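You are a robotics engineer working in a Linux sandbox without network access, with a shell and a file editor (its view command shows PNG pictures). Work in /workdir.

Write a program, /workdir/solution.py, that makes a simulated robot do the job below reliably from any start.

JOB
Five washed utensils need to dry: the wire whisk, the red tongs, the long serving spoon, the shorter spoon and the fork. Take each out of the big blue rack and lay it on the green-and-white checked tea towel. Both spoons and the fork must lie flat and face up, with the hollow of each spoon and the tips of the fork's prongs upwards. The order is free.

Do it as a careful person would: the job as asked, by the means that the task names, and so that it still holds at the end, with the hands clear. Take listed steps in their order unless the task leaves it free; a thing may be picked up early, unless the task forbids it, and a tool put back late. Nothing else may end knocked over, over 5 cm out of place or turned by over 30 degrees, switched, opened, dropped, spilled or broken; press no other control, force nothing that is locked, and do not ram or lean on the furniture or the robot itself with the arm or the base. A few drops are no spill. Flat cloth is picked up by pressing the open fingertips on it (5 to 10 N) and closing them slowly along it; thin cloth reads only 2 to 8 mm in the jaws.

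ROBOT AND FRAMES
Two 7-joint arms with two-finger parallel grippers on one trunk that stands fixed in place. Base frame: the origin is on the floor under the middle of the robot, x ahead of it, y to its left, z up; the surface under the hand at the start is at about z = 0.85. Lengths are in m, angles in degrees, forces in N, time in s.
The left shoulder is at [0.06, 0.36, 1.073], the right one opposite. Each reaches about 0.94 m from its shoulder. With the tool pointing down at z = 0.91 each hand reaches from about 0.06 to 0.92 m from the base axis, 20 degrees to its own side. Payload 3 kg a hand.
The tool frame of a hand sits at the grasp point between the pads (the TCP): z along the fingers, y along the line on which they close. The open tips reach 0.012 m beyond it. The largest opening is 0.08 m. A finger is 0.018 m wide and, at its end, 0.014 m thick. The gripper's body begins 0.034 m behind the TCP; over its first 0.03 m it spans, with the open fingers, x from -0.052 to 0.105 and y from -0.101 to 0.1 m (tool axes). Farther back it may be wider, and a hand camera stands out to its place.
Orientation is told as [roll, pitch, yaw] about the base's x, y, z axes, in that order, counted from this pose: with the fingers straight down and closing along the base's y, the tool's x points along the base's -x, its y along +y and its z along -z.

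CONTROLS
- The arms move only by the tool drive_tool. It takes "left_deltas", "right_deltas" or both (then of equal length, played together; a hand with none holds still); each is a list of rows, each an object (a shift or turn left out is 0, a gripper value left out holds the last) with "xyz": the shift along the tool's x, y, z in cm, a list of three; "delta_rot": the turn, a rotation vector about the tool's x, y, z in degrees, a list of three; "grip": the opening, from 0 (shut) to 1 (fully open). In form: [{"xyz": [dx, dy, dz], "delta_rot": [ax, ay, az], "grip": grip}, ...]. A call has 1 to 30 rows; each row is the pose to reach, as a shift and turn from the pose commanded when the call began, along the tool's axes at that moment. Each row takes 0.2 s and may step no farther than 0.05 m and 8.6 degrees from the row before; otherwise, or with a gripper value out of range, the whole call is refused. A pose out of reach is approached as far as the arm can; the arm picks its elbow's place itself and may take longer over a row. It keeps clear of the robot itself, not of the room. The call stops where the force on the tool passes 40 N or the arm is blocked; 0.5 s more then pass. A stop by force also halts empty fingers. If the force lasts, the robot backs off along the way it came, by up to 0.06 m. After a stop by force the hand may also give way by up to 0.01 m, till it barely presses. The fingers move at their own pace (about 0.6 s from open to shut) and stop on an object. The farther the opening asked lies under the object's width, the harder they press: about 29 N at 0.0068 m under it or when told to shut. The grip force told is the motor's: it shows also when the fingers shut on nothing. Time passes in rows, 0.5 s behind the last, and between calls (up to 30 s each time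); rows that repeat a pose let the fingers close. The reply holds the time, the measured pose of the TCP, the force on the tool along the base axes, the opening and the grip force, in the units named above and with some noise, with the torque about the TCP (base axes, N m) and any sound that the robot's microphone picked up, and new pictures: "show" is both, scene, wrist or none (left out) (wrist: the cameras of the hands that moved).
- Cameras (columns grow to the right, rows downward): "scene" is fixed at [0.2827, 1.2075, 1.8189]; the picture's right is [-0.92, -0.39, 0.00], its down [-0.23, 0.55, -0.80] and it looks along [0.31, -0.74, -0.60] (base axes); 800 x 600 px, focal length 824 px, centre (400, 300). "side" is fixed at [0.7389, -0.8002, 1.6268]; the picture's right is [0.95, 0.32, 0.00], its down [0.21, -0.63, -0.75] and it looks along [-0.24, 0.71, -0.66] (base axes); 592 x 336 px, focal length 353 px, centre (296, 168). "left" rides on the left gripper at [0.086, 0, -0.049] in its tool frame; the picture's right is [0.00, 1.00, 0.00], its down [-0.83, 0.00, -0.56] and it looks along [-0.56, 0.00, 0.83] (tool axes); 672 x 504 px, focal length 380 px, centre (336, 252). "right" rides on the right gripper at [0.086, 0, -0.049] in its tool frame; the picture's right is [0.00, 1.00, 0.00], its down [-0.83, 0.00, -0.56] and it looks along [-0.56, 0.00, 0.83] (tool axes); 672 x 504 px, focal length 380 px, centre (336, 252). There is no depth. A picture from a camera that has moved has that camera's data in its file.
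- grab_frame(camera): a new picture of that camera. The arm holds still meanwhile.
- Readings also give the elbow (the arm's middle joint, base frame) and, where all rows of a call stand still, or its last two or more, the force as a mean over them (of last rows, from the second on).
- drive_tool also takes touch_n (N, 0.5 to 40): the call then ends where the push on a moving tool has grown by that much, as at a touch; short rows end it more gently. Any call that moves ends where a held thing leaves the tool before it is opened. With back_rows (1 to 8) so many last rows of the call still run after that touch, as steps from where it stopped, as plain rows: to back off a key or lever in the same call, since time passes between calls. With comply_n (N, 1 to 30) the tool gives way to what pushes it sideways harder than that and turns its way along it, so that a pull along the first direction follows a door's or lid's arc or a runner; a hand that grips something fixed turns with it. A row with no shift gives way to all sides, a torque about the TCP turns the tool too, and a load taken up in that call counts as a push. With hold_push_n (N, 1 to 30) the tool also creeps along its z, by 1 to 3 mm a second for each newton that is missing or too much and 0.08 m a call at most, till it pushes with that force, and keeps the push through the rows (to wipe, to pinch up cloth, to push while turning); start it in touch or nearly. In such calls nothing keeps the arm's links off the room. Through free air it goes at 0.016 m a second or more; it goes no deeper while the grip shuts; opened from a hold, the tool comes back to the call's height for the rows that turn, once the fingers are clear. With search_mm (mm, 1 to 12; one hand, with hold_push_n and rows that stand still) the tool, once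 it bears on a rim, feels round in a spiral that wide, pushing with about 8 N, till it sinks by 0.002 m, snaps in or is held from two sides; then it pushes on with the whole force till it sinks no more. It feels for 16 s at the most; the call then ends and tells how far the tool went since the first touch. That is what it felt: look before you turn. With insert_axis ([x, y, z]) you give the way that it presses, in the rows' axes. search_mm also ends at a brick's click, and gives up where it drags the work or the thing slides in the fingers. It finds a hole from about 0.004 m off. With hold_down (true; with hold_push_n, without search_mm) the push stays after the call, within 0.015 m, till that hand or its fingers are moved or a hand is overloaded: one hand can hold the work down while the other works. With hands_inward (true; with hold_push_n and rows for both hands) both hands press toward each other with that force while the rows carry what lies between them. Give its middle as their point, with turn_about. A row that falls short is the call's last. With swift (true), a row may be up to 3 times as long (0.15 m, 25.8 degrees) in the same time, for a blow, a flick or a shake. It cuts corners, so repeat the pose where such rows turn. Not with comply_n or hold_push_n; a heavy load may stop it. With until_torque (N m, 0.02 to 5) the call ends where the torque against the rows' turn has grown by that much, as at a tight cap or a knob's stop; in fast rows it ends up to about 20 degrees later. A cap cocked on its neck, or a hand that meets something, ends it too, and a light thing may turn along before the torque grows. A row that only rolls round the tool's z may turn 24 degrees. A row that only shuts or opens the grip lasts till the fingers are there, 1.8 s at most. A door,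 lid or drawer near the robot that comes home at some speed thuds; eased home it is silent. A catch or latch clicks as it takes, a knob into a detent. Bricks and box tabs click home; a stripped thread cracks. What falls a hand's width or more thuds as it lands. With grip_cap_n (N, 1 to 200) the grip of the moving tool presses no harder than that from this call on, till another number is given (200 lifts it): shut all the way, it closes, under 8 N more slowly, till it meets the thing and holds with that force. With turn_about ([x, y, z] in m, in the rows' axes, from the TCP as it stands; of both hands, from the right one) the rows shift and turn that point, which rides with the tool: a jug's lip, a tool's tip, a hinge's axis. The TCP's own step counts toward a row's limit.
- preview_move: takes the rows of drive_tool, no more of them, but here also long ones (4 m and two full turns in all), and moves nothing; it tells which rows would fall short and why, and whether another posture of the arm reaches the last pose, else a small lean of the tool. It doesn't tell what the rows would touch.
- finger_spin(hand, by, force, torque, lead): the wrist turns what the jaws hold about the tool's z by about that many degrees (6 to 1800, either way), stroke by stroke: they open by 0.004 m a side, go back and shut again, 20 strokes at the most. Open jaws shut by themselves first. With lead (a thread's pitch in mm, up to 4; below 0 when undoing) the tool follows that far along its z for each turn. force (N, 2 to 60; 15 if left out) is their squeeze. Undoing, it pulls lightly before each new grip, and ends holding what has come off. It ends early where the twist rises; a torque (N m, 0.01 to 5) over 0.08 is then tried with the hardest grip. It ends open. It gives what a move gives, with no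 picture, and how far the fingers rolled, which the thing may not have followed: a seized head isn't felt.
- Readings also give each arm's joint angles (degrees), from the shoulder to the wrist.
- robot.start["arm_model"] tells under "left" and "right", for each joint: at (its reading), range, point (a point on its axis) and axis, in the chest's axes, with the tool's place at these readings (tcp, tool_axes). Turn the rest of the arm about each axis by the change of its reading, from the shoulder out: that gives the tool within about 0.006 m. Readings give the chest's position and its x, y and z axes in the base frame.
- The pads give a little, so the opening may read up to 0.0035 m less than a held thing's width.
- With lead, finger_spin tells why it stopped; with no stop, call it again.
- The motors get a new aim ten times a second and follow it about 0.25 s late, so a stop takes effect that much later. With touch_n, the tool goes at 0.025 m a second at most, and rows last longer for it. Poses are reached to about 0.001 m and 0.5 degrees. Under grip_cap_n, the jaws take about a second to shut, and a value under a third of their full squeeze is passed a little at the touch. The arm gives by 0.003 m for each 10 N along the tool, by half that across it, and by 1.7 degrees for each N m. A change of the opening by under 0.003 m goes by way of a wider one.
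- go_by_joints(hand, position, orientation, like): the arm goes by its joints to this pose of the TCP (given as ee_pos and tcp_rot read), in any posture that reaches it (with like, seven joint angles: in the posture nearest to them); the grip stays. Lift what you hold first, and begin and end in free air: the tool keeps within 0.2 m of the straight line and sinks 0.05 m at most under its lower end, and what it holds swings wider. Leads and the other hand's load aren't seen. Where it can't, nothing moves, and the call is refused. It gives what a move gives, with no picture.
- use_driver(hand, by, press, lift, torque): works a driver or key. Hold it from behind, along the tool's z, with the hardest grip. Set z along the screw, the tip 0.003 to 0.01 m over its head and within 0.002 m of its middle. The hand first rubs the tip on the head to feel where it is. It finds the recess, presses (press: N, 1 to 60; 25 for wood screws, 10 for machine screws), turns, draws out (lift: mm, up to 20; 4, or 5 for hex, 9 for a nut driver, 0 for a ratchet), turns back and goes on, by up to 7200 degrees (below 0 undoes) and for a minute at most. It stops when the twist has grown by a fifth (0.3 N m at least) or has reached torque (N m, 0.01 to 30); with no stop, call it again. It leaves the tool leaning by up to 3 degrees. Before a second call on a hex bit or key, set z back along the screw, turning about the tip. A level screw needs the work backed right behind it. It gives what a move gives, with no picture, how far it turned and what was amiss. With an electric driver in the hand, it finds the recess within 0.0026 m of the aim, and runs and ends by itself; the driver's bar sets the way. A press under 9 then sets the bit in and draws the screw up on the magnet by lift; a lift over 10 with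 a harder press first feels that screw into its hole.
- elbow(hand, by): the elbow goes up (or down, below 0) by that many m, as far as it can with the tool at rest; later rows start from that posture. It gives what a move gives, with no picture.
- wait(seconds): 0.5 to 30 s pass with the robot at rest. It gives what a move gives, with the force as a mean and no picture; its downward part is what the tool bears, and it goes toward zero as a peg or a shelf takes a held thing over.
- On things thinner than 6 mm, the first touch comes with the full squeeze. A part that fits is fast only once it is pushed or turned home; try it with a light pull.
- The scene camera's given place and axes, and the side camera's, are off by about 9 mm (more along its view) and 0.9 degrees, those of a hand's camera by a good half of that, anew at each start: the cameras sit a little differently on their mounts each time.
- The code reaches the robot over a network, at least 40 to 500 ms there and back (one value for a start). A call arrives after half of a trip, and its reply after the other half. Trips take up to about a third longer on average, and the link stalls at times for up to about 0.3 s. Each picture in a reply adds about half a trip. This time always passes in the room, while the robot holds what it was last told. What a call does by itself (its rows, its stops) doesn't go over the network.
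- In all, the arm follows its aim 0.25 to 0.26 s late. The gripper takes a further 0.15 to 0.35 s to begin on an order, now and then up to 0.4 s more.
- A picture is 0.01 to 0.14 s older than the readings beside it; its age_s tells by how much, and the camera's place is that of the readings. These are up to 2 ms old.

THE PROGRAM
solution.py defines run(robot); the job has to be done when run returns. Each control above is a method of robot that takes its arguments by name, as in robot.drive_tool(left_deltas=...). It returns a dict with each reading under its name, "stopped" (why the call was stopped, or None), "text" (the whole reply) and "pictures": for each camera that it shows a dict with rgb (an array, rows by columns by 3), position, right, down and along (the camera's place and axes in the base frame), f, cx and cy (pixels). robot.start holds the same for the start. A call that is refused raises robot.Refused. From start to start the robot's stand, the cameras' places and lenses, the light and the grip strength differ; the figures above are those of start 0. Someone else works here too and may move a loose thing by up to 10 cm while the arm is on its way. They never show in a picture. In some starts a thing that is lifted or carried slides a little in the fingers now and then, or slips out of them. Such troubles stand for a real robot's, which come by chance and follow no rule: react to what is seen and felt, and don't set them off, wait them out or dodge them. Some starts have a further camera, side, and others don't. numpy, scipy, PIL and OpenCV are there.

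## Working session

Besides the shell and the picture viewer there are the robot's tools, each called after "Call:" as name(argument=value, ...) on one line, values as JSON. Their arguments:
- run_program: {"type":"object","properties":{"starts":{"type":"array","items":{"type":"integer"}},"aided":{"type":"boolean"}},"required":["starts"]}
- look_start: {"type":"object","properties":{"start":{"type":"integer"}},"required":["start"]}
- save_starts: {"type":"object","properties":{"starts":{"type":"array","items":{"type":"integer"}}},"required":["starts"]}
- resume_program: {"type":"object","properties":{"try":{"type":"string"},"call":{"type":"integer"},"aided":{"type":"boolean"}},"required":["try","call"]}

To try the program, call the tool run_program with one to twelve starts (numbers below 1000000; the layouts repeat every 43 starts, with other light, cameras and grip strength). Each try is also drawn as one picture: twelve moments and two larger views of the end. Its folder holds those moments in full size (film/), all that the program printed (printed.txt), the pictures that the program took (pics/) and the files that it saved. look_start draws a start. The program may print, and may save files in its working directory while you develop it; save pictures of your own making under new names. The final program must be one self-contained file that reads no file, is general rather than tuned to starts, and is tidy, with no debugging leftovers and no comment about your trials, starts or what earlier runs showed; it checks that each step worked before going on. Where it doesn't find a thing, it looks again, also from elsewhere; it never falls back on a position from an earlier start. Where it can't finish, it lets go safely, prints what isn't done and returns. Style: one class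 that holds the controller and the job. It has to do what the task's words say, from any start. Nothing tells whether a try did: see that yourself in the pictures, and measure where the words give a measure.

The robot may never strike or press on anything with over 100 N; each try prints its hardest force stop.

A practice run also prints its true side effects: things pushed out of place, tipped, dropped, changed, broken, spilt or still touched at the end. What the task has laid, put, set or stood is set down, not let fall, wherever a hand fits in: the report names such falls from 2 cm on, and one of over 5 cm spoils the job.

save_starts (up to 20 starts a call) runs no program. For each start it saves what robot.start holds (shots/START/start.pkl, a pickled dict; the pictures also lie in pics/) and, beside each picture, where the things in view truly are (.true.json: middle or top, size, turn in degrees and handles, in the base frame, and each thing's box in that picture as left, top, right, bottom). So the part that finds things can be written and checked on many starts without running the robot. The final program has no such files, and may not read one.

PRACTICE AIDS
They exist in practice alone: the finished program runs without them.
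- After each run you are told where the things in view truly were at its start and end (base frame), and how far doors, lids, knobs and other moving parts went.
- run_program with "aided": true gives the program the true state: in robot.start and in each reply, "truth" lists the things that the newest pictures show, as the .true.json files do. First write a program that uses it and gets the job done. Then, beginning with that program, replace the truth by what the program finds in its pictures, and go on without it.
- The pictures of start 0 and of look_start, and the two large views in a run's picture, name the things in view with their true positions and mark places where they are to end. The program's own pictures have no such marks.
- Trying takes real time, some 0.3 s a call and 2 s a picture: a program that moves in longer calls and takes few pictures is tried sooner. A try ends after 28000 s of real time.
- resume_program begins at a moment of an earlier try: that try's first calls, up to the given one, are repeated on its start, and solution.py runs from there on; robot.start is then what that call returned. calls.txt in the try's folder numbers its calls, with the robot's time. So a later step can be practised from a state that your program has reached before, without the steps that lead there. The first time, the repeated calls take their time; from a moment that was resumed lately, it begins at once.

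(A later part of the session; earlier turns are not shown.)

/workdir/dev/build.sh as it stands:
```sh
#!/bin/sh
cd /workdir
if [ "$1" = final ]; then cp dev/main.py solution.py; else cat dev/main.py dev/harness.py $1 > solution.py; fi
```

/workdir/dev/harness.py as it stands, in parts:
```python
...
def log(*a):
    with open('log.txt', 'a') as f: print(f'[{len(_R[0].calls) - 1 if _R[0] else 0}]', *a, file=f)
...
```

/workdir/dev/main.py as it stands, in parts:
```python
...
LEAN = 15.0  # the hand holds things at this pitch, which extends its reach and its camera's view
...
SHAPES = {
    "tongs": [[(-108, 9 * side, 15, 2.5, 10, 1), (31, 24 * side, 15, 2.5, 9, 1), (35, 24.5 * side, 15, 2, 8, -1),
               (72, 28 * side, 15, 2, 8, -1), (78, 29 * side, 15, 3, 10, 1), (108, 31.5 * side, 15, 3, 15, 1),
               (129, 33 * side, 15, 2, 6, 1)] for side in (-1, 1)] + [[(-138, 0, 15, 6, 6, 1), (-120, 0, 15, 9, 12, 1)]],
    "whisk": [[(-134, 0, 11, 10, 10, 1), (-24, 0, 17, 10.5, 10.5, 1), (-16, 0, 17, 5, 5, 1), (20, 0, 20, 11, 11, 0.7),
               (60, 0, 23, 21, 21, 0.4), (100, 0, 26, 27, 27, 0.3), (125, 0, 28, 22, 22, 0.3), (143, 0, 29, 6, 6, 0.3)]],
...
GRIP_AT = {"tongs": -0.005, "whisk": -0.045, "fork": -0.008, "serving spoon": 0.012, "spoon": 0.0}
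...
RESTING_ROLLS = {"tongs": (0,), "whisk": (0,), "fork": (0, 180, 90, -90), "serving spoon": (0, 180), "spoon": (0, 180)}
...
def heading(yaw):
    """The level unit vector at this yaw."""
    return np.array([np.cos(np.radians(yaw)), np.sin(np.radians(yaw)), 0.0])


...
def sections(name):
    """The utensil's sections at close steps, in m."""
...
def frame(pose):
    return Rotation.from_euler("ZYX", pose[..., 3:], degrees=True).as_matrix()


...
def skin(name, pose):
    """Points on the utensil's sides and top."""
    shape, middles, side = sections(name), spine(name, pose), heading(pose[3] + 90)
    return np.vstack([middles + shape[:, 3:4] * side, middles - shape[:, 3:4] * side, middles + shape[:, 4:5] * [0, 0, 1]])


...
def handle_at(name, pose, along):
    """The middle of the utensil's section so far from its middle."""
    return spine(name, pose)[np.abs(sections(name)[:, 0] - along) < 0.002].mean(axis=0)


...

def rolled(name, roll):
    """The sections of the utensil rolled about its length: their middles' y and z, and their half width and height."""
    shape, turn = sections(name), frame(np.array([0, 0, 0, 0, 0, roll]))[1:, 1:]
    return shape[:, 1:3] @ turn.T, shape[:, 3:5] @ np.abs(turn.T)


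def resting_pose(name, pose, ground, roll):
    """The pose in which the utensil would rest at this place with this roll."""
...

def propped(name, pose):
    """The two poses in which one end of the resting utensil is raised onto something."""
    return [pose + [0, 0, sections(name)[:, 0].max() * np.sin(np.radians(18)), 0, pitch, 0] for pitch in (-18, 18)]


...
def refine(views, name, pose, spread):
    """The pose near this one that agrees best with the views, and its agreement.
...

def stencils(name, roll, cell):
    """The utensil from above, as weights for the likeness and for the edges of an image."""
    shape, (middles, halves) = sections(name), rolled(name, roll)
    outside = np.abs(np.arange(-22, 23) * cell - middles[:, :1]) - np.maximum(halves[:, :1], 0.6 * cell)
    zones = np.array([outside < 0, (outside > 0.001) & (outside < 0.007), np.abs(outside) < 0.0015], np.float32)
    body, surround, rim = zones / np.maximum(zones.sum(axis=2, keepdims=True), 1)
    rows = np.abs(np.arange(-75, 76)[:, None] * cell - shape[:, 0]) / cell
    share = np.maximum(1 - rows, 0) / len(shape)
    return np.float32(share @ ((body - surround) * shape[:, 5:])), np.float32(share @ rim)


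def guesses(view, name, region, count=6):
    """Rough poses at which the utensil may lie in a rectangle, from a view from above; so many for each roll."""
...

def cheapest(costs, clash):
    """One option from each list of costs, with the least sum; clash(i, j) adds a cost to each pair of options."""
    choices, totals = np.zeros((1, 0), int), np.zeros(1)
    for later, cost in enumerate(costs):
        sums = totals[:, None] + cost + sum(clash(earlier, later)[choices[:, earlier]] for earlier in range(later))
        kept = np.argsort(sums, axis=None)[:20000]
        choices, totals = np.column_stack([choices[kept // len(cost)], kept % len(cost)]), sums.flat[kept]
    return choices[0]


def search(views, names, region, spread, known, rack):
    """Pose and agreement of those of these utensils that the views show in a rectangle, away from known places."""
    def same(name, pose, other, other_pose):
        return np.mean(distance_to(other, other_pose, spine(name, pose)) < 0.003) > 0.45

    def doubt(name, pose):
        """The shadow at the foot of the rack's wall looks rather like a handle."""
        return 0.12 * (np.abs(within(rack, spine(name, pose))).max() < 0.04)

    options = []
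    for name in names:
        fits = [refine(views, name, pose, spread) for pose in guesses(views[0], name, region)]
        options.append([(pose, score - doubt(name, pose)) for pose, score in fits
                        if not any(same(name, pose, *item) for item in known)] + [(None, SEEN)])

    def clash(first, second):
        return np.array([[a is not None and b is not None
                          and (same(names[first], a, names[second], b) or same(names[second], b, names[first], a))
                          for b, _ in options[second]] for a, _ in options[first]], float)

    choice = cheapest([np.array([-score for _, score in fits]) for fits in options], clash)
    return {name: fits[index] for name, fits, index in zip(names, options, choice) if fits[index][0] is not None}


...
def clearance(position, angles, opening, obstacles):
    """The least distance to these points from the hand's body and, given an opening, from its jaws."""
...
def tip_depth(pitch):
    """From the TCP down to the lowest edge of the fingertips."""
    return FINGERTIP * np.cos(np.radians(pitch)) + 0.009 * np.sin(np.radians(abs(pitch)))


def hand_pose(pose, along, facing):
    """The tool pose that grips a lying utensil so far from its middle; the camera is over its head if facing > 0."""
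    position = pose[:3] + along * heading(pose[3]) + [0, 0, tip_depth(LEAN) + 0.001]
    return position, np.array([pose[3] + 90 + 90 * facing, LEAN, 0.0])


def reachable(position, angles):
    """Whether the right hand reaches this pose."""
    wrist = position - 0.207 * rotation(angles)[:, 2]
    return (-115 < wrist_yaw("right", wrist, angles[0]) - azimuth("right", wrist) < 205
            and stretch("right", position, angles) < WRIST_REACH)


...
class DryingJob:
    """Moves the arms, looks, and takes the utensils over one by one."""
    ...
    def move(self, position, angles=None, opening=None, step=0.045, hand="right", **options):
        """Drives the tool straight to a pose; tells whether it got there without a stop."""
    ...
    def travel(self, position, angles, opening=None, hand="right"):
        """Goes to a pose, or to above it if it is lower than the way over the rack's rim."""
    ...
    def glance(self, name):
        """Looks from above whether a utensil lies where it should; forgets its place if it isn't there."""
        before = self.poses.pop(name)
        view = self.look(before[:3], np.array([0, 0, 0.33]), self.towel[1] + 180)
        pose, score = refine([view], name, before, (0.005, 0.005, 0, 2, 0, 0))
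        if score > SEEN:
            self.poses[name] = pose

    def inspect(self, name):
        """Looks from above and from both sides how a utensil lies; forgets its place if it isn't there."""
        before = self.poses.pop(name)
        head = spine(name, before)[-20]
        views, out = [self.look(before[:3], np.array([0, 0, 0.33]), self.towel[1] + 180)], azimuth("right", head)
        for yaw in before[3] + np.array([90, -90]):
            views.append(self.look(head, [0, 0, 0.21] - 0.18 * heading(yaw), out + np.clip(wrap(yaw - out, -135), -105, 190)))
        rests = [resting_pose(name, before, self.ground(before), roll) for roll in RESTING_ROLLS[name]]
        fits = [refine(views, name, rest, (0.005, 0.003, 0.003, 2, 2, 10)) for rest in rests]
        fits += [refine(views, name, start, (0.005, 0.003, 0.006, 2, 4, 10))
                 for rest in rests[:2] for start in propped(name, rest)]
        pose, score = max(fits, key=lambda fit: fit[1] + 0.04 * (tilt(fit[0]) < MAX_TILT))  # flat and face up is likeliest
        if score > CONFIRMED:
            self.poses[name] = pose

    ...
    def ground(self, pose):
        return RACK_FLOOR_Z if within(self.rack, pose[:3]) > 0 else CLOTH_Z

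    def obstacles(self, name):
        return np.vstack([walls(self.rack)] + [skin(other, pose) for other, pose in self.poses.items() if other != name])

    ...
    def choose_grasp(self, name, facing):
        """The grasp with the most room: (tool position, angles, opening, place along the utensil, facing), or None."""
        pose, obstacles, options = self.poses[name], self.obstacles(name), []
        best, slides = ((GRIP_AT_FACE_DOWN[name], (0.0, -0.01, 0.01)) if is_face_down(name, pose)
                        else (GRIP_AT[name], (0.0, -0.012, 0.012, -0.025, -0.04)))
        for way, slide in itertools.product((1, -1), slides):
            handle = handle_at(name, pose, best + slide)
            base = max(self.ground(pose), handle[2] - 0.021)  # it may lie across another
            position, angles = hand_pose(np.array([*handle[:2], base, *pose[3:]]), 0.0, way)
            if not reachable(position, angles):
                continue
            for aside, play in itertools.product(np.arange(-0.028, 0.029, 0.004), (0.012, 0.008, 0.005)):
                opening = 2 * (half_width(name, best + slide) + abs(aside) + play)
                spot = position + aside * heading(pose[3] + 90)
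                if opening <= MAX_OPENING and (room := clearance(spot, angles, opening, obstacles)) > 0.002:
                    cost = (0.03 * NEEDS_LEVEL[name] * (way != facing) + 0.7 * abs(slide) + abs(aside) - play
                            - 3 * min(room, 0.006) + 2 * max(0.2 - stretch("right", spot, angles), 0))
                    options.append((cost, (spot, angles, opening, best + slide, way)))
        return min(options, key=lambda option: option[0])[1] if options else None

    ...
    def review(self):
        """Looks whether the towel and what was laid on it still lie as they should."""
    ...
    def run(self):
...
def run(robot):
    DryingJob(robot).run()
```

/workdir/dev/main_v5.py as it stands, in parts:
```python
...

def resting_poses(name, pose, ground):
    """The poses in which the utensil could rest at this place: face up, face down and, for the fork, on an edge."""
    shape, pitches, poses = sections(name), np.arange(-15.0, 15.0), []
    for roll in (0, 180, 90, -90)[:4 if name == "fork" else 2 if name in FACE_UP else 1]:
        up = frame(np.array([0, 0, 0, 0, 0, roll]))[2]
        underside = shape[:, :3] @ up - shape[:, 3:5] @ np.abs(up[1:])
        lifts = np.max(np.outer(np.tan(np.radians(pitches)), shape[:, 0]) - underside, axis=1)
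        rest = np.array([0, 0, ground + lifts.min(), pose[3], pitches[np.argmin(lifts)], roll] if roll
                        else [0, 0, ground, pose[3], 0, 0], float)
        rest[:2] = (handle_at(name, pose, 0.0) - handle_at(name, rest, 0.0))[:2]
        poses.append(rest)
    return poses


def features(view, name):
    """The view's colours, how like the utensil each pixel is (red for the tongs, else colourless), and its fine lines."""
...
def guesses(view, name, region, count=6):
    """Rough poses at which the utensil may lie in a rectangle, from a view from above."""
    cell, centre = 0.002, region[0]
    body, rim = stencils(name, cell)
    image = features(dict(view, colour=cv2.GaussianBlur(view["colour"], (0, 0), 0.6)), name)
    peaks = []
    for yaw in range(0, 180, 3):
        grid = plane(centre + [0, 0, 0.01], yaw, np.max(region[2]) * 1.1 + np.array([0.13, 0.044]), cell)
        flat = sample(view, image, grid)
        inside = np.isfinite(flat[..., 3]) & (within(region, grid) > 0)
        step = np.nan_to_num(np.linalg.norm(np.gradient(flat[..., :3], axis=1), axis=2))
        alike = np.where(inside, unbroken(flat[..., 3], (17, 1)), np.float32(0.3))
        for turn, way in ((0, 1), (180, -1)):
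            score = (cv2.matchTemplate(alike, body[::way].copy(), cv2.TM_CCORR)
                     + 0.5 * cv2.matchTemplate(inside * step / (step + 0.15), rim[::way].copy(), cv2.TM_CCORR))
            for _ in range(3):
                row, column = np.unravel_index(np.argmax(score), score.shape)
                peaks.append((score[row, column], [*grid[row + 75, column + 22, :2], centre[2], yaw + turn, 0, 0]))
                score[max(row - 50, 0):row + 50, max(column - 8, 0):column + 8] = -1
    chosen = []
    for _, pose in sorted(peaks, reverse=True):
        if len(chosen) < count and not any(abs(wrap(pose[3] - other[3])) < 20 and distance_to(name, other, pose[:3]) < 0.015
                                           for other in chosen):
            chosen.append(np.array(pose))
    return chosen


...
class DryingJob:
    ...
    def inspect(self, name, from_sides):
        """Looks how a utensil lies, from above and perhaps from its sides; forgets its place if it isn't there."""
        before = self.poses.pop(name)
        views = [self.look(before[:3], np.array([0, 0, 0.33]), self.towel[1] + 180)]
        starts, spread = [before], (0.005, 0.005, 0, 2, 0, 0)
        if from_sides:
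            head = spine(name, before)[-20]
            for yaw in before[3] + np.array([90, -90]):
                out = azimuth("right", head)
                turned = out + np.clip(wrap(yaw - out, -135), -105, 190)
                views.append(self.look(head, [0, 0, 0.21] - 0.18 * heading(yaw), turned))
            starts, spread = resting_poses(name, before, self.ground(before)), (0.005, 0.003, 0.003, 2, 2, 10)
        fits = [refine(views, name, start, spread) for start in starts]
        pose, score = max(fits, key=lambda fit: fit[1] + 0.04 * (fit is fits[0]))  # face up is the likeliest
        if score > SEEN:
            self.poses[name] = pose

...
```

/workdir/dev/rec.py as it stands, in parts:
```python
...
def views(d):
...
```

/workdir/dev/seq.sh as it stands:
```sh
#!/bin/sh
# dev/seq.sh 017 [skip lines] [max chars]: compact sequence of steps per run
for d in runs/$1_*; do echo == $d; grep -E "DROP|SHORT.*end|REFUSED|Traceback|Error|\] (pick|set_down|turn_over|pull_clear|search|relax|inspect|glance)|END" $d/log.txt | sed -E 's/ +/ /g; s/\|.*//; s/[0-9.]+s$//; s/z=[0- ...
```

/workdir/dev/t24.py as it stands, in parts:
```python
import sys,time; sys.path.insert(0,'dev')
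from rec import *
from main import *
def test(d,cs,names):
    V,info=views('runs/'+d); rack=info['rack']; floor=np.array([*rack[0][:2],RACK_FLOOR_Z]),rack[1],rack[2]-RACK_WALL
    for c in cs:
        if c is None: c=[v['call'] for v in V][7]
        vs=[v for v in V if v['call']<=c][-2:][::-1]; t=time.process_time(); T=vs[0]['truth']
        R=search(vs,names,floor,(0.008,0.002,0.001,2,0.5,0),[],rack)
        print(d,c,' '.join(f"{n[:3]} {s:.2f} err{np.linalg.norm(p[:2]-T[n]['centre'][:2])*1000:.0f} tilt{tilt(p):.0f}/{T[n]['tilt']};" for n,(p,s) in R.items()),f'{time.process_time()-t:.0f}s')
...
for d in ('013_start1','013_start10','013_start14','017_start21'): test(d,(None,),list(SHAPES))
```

```bash
cd /workdir; python3 - <<'E'
s=open('/workdir/dev/main.py').read(); o=open('/workdir/dev/main_v5.py').read()
def rep(a,b,n=1):
    global s
    assert s.count(a)==n,(s.count(a),a)
    s=s.replace(a,b)
s=s[:s.index('def stencils(')]+o[o.index('def stencils('):o.index('def cheapest(')]+s[s.index('def cheapest('):]
rep('in a rectangle, from a view from above.','in a rectangle, from one view.')
a=s.index('def rolled('); b=s.index('def propped(')
s=s[:a]+'''def resting_poses(name, pose, ground):
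    """The poses in which the utensil could rest at this place, face up first."""
    shape, pitches, poses = sections(name), np.arange(-15.0, 15.0), []
    for roll in RESTING_ROLLS[name]:
        up = frame(np.array([0, 0, 0, 0, 0, roll]))[2]
        underside = shape[:, :3] @ up - shape[:, 3:5] @ np.abs(up[1:])
        lifts = np.max(np.outer(np.tan(np.radians(pitches)), shape[:, 0]) - underside, axis=1)
        lift, pitch = (lifts.min(), pitches[np.argmin(lifts)]) if roll else (0.0, 0.0)
        rest = np.array([0, 0, ground + lift, pose[3], pitch, roll])
        rest[:2] = (handle_at(name, pose, 0.0) - handle_at(name, rest, 0.0))[:2]
        poses.append(rest)
    return poses


'''+s[b:]
rep('''        fits = [refine(views, name, pose, spread) for pose in guesses(views[0], name, region)]
''','''        telling = views if name == "fork" else views[:1]  # on its edge, the fork hardly shows from above
        fits = [refine(views, name, pose, spread) for view in telling for rough in guesses(view, name, region)
                for pose in resting_poses(name, rough, region[0][2])]
''')
rep('[resting_pose(name, before, self.ground(before), roll) for roll in RESTING_ROLLS[name]]','resting_poses(name, before, self.ground(before))')
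open('/workdir/dev/main.py','w').write(s)
E
python3 dev/t24.py
```

```text
017_start22 113 for 0.45 err361 tilt0/99; ser 0.76 err2 tilt1/0; spo 0.73 err4 tilt0/0; 19s
017_start22 145 for 0.67 err11 tilt90/99; ser 0.81 err4 tilt0/0; spo 0.82 err3 tilt1/0; 17s
017_start22 332 for 0.47 err364 tilt90/99; ser 0.87 err5 tilt0/23; 16s
017_start22 362 for 0.47 err364 tilt90/99; ser 0.90 err5 tilt0/23; 16s
014_start3 145 for 0.46 err57 tilt0/99; ser 0.70 err1 tilt0/14; spo 0.76 err4 tilt1/17; 20s
014_start3 157 for 0.61 err1 tilt2/99; ser 0.69 err1 tilt1/14; spo 0.86 err2 tilt1/17; 18s
014_start3 380 for 0.59 err319 tilt1/99; spo 0.46 err96 tilt0/14; 12s
014_start3 392 for 0.63 err2 tilt1/99; spo 0.45 err106 tilt172/14; 14s
013_start1 25 ton 1.10 err16 tilt0/0; whi 0.82 err3 tilt1/0; for 0.69 err1 tilt1/0; ser 0.74 err3 tilt1/0; spo 0.66 err3 tilt1/0; 25s
013_start10 25 ton 1.10 err16 tilt0/0; whi 0.95 err2 tilt3/0; for 0.92 err1 tilt0/0; ser 0.92 err1 tilt0/0; spo 0.87 err1 tilt0/0; 25s
013_start14 25 ton 1.13 err15 tilt0/0; whi 0.95 err0 tilt0/0; for 0.83 err2 tilt1/0; ser 0.91 err2 tilt0/0; spo 0.84 err3 tilt0/0; 25s
017_start21 25 ton 1.13 err15 tilt0/0; whi 1.01 err3 tilt1/0; for 0.86 err1 tilt1/0; ser 0.87 err0 tilt1/0; spo 0.82 err2 tilt1/0; 27s
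```

```bash
cd /workdir; python3 - <<'E'
s=open('/workdir/dev/main.py').read()
def rep(a,b,n=1):
    global s
    assert s.count(a)==n,(s.count(a),a)
    s=s.replace(a,b)
rep('''            base = max(self.ground(pose), handle[2] - 0.021)  # it may lie across another
''','''            base = handle[2] - 0.009 if handle[2] > ground + 0.022 else ground  # it may be propped on something
''')
rep('''        pose, obstacles, options = self.poses[name], self.obstacles(name), []
        best, slides''','''        pose, obstacles, options = self.poses[name], self.obstacles(name), []
        ground, own = self.ground(pose), skin(name, pose)
        best, slides''')
rep('''            if not reachable(position, angles):
                continue
            for aside''','''            if not reachable(position, angles) or clearance(position, angles, None, own) < 0.006:
                continue
            for aside''')
open('/workdir/dev/main.py','w').write(s)
import sys; sys.path.insert(0,'/workdir/dev')
from main import *
for n in SHAPES:
    p=np.array([0.5,-0.4,0.863,-90,0,0]); print(n,[round(clearance(*hand_pose(p,GRIP_AT[n]+sl,w),None,skin(n,p)),3) for w in (1,-1) for sl in (0,0.012,-0.04)])
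E
cat > dev/exp7.py <<'E'

# practice: lay the two spoons, rock them on purpose, and let the program pat them flat
def _run(robot):
    job = DryingJob(robot); step = job.next_step; review = job.review
    def only_spoons(tries):
        tries.update({'tongs': 99, 'whisk': 99, 'fork': 99}); return step(tries)
    def rocking():
        for side in (1, -1):
            for name, at, off in (('serving spoon', 0.094, 0.034), ('spoon', 0.064, 0.026)):
                pose = job.poses[name]; rim = handle_at(name, pose, at); spot = rim + side * off * heading(pose[3] + 90) + [0, 0, tip_depth(LEAN)]
                angles = (job.towel[1] + 180, LEAN, 0)
                if job.travel(spot, angles, 0.0) and job.move(spot + [0, 0, 0.015], angles, step=0.01):
                    job.move(spot - [0, 0, 0.008], step=0.001, touch_n=3); job.move(spot + [0, 0, 0.015], step=0.002)
                job.glance(name); log('DROP (rocked)', name, robot.truth[name]['tilt'])
            review(); log('DROP (after)', robot.truth['serving spoon']['tilt'], robot.truth['spoon']['tilt'])
        raise RuntimeError('enough')
    job.next_step = only_spoons; job.review = rocking
    job.run()
E
dev/build.sh dev/exp7.py; python3 -c "import solution"
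```

```text
tongs [np.float64(0.008), np.float64(0.008), np.float64(0.008), np.float64(0.01), np.float64(0.009), np.float64(0.008)]
whisk [np.float64(0.01), np.float64(0.01), np.float64(0.015), np.float64(0.004), np.float64(0.001), np.float64(0.006)]
fork [np.float64(0.026), np.float64(0.026), np.float64(0.033), np.float64(0.025), np.float64(0.022), np.float64(0.02)]
serving spoon [np.float64(0.021), np.float64(0.019), np.float64(0.025), np.float64(0.011), np.float64(0.012), np.float64(0.011)]
spoon [np.float64(0.026), np.float64(0.025), np.float64(0.032), np.float64(0.017), np.float64(0.018), np.float64(0.014)]
```

Call:
run_program(starts=[23,24,25], aided=true)

```text
start 23: the program ran to its end; ended at 381 s after 196 calls; force stops 0; side effects: none; picture: runs/018_start23/film.png
truly, at the start (base frame, m): whisk middle [0.63, -0.43, 0.89], turned -90.0 degrees; checked tea towel middle [0.474, 0.05, 0.858]; tongs middle [0.575, -0.425, 0.878], turned -90.0 degrees; serving spoon middle [0.49, -0.43, 0.874], turned -90.0 degrees; spoon middle [0.42, -0.43, 0.872], turned -90.0 degrees; fork middle [0.35, -0.43, 0.874], turned -90.0 degrees; tumbler middle [0.79, 0.1, 0.896], turned -90.0 degrees; mug middle [0.83, 0.252, 0.897], turned -90.0 degrees; blue cup rack middle [0.49, -0.45, 0.901], turned -90.0 degrees; espresso cup middle [0.78, -0.05, 0.878], turned -110.0 degrees; milk pan middle [0.63, 0.49, 0.899], turned 90.0 degrees
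truly, at the end (base frame, m): whisk middle [0.63, -0.43, 0.89], turned -90.0 degrees; checked tea towel middle [0.474, 0.049, 0.858]; tongs middle [0.575, -0.425, 0.878], turned -90.0 degrees; serving spoon middle [0.481, -0.04, 0.863], turned 6.0 degrees; spoon middle [0.426, 0.162, 0.86], turned -173.0 degrees; fork middle [0.35, -0.43, 0.874], turned -90.0 degrees; blue cup rack middle [0.49, -0.45, 0.901], turned -90.0 degrees; tea-stained mug middle [0.562, 0.61, 0.897], turned 85.0 degrees
truly, parts that move: middle bench drawer slides from 0 (shut) to 400 (open) mm: 0 at the start, 0 to 0 on the way, 0 at the end; right bench drawer slides from 0 (shut) to 400 (open) mm: 0 at the start, 0 to 0 on the way, 0 at the end; left bench drawer slides from 0 (shut) to 400 (open) mm: 0 at the start, 0 to 0 on the way, 0 at the end
Stopped early: enough
Not laid on the towel: tongs, whisk, fork

start 24: the program ran to its end; ended at 358 s after 171 calls; force stops 1, the hardest at 48 N; side effects: dessert spoon was dropped, not set down; picture: runs/018_start24/film.png
truly, at the start (base frame, m): whisk middle [0.63, -0.48, 0.89], turned -90.0 degrees; checked tea towel middle [0.474, 0.0, 0.858]; tongs middle [0.575, -0.475, 0.878], turned -90.0 degrees; serving spoon middle [0.49, -0.48, 0.874], turned -90.0 degrees; spoon middle [0.42, -0.48, 0.872], turned -90.0 degrees; fork middle [0.35, -0.48, 0.874], turned -90.0 degrees; blue cup rack middle [0.49, -0.5, 0.901], turned -90.0 degrees; wine glass middle [0.84, -0.21, 0.952], turned -90.0 degrees
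truly, at the end (base frame, m): whisk middle [0.63, -0.48, 0.89], turned -90.0 degrees; checked tea towel middle [0.475, -0.002, 0.858]; tongs middle [0.575, -0.475, 0.878], turned -90.0 degrees; serving spoon middle [0.451, 0.12, 0.862], turned -174.0 degrees; spoon middle [0.497, -0.179, 0.86], turned 159.0 degrees; fork middle [0.35, -0.48, 0.874], turned -90.0 degrees; blue cup rack middle [0.49, -0.5, 0.901], turned -90.0 degrees; tea-stained mug middle [0.562, 0.56, 0.897], turned 85.0 degrees
truly, parts that move: middle bench drawer slides from 0 (shut) to 400 (open) mm: 0 at the start, 0 to 0 on the way, 0 at the end; right bench drawer slides from 0 (shut) to 400 (open) mm: 0 at the start, 0 to 0 on the way, 0 at the end; left bench drawer slides from 0 (shut) to 400 (open) mm: 0 at the start, 0 to 0 on the way, 0 at the end
Stopped early: enough
Not laid on the towel: tongs, whisk, fork, spoon

start 25: the program ran to its end; ended at 472 s after 223 calls; force stops 0; side effects: none; picture: runs/018_start25/film.png
truly, at the start (base frame, m): whisk middle [0.63, -0.43, 0.89], turned -90.0 degrees; checked tea towel middle [0.474, 0.05, 0.858]; tongs middle [0.575, -0.425, 0.878], turned -90.0 degrees; serving spoon middle [0.49, -0.43, 0.874], turned -90.0 degrees; spoon middle [0.42, -0.43, 0.872], turned -90.0 degrees; fork middle [0.35, -0.43, 0.874], turned -90.0 degrees; tumbler middle [0.79, 0.1, 0.896], turned -90.0 degrees; espresso cup middle [0.78, -0.05, 0.878], turned -110.0 degrees; blue cup rack middle [0.49, -0.45, 0.901], turned -90.0 degrees; mug middle [0.83, 0.252, 0.897], turned -90.0 degrees; wine glass middle [0.84, -0.16, 0.952], turned -90.0 degrees; spray bottle trigger middle [0.97, -0.484, 1.075], turned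 to -0.0 degrees (shut 0.0, open 20.0)
truly, at the end (base frame, m): whisk middle [0.63, -0.43, 0.89], turned -90.0 degrees; checked tea towel middle [0.474, 0.049, 0.857]; tongs middle [0.575, -0.425, 0.878], turned -90.0 degrees; serving spoon middle [0.477, -0.042, 0.863], turned 6.0 degrees; spoon middle [0.421, 0.194, 0.86], turned 5.0 degrees; fork middle [0.35, -0.43, 0.874], turned -90.0 degrees; blue cup rack middle [0.49, -0.45, 0.901], turned -90.0 degrees
truly, parts that move: spray bottle trigger turns from 0 (shut) to 20 (open) degrees: -0 at the start, -0 to -0 on the way, -0 at the end; middle bench drawer slides from 0 (shut) to 400 (open) mm: 0 at the start, 0 to 0 on the way, 0 at the end; right bench drawer slides from 0 (shut) to 400 (open) mm: 0 at the start, 0 to 0 on the way, 0 at the end; left bench drawer slides from 0 (shut) to 400 (open) mm: 0 at the start, 0 to 0 on the way, 0 at the end
Stopped early: enough
Not laid on the towel: tongs, whisk, fork
```

```bash
cd /workdir; dev/seq.sh 018 2
```

```text
== runs/018_start23
51 set SV right True;54 glance SV done ;67 pick spoon -1 0 -1 w067 ;82 set spoon right True;85 glance spoon done ;93 glance SV done ;93 DROP rocked SV 1;101 glance spoon done ;101 DROP rocked spoon 13;113 insp SV done ;123 insp spoon done ;140 insp spoon done ;140 DROP after 1 1;148 glance SV done ;148 DROP rocked SV 13;156 glance spoon done ;156 DROP rocked spoon 16;168 insp SV done ;178 insp spoon done ;195 insp spoon done ;195 DROP after 13 4;195 Traceback most recent call last:; raise RuntimeError'enough';RuntimeError: enough;196 END clock 381.3 cpu 41 {'tongs': 0, 'whisk': 0, 'fork': 0, 'SV': 13, 'spoon': 4};

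== runs/018_start24
52 set SV right True;55 glance SV done ;68 pick spoon -1 0 -1 w070 ;83 set spoon right True;86 glance spoon done ;94 glance SV done ;94 DROP rocked SV 8;102 glance spoon done ;102 DROP rocked spoon 3;114 insp SV done ;124 insp spoon done ;124 DROP after 8 3;132 glance SV done ;132 DROP rocked SV 15;141 glance spoon LOST ;141 DROP rocked spoon 105;153 insp SV done ;170 insp SV done ;170 DROP after 13 1;170 Traceback most recent call last:; raise RuntimeError'enough';RuntimeError: enough;171 END clock 358.1 cpu 40 {'tongs': 0, 'whisk': 0, 'fork': 0, 'SV': 13, 'spoon': 1};

== runs/018_start25
51 set SV right True;54 glance SV done ;66 pick spoon 1 None w000 ;72 search tongs:1.13 whisk:0.97 fork:0.76 spoon:0.75 ;81 insp spoon waiting ;93 pick spoon 1 0 1 w059 ;107 set spoon right True;110 glance spoon done ;118 glance SV done ;118 DROP rocked SV 11;126 glance spoon done ;126 DROP rocked spoon 9;138 insp SV done ;156 insp SV done ;166 insp spoon done ;166 DROP after 2 9;174 glance SV done ;174 DROP rocked SV 7;182 glance spoon done ;182 DROP rocked spoon 17;194 insp SV done ;204 insp spoon done ;221 insp spoon done ;221 DROP after 7 2;221 Traceback most recent call last:; raise RuntimeError'enough';RuntimeError: enough;223 END clock 471.9 cpu 61 {'tongs': 0, 'whisk': 0, 'fork': 0, 'SV': 7, 'spoon': 2};
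```

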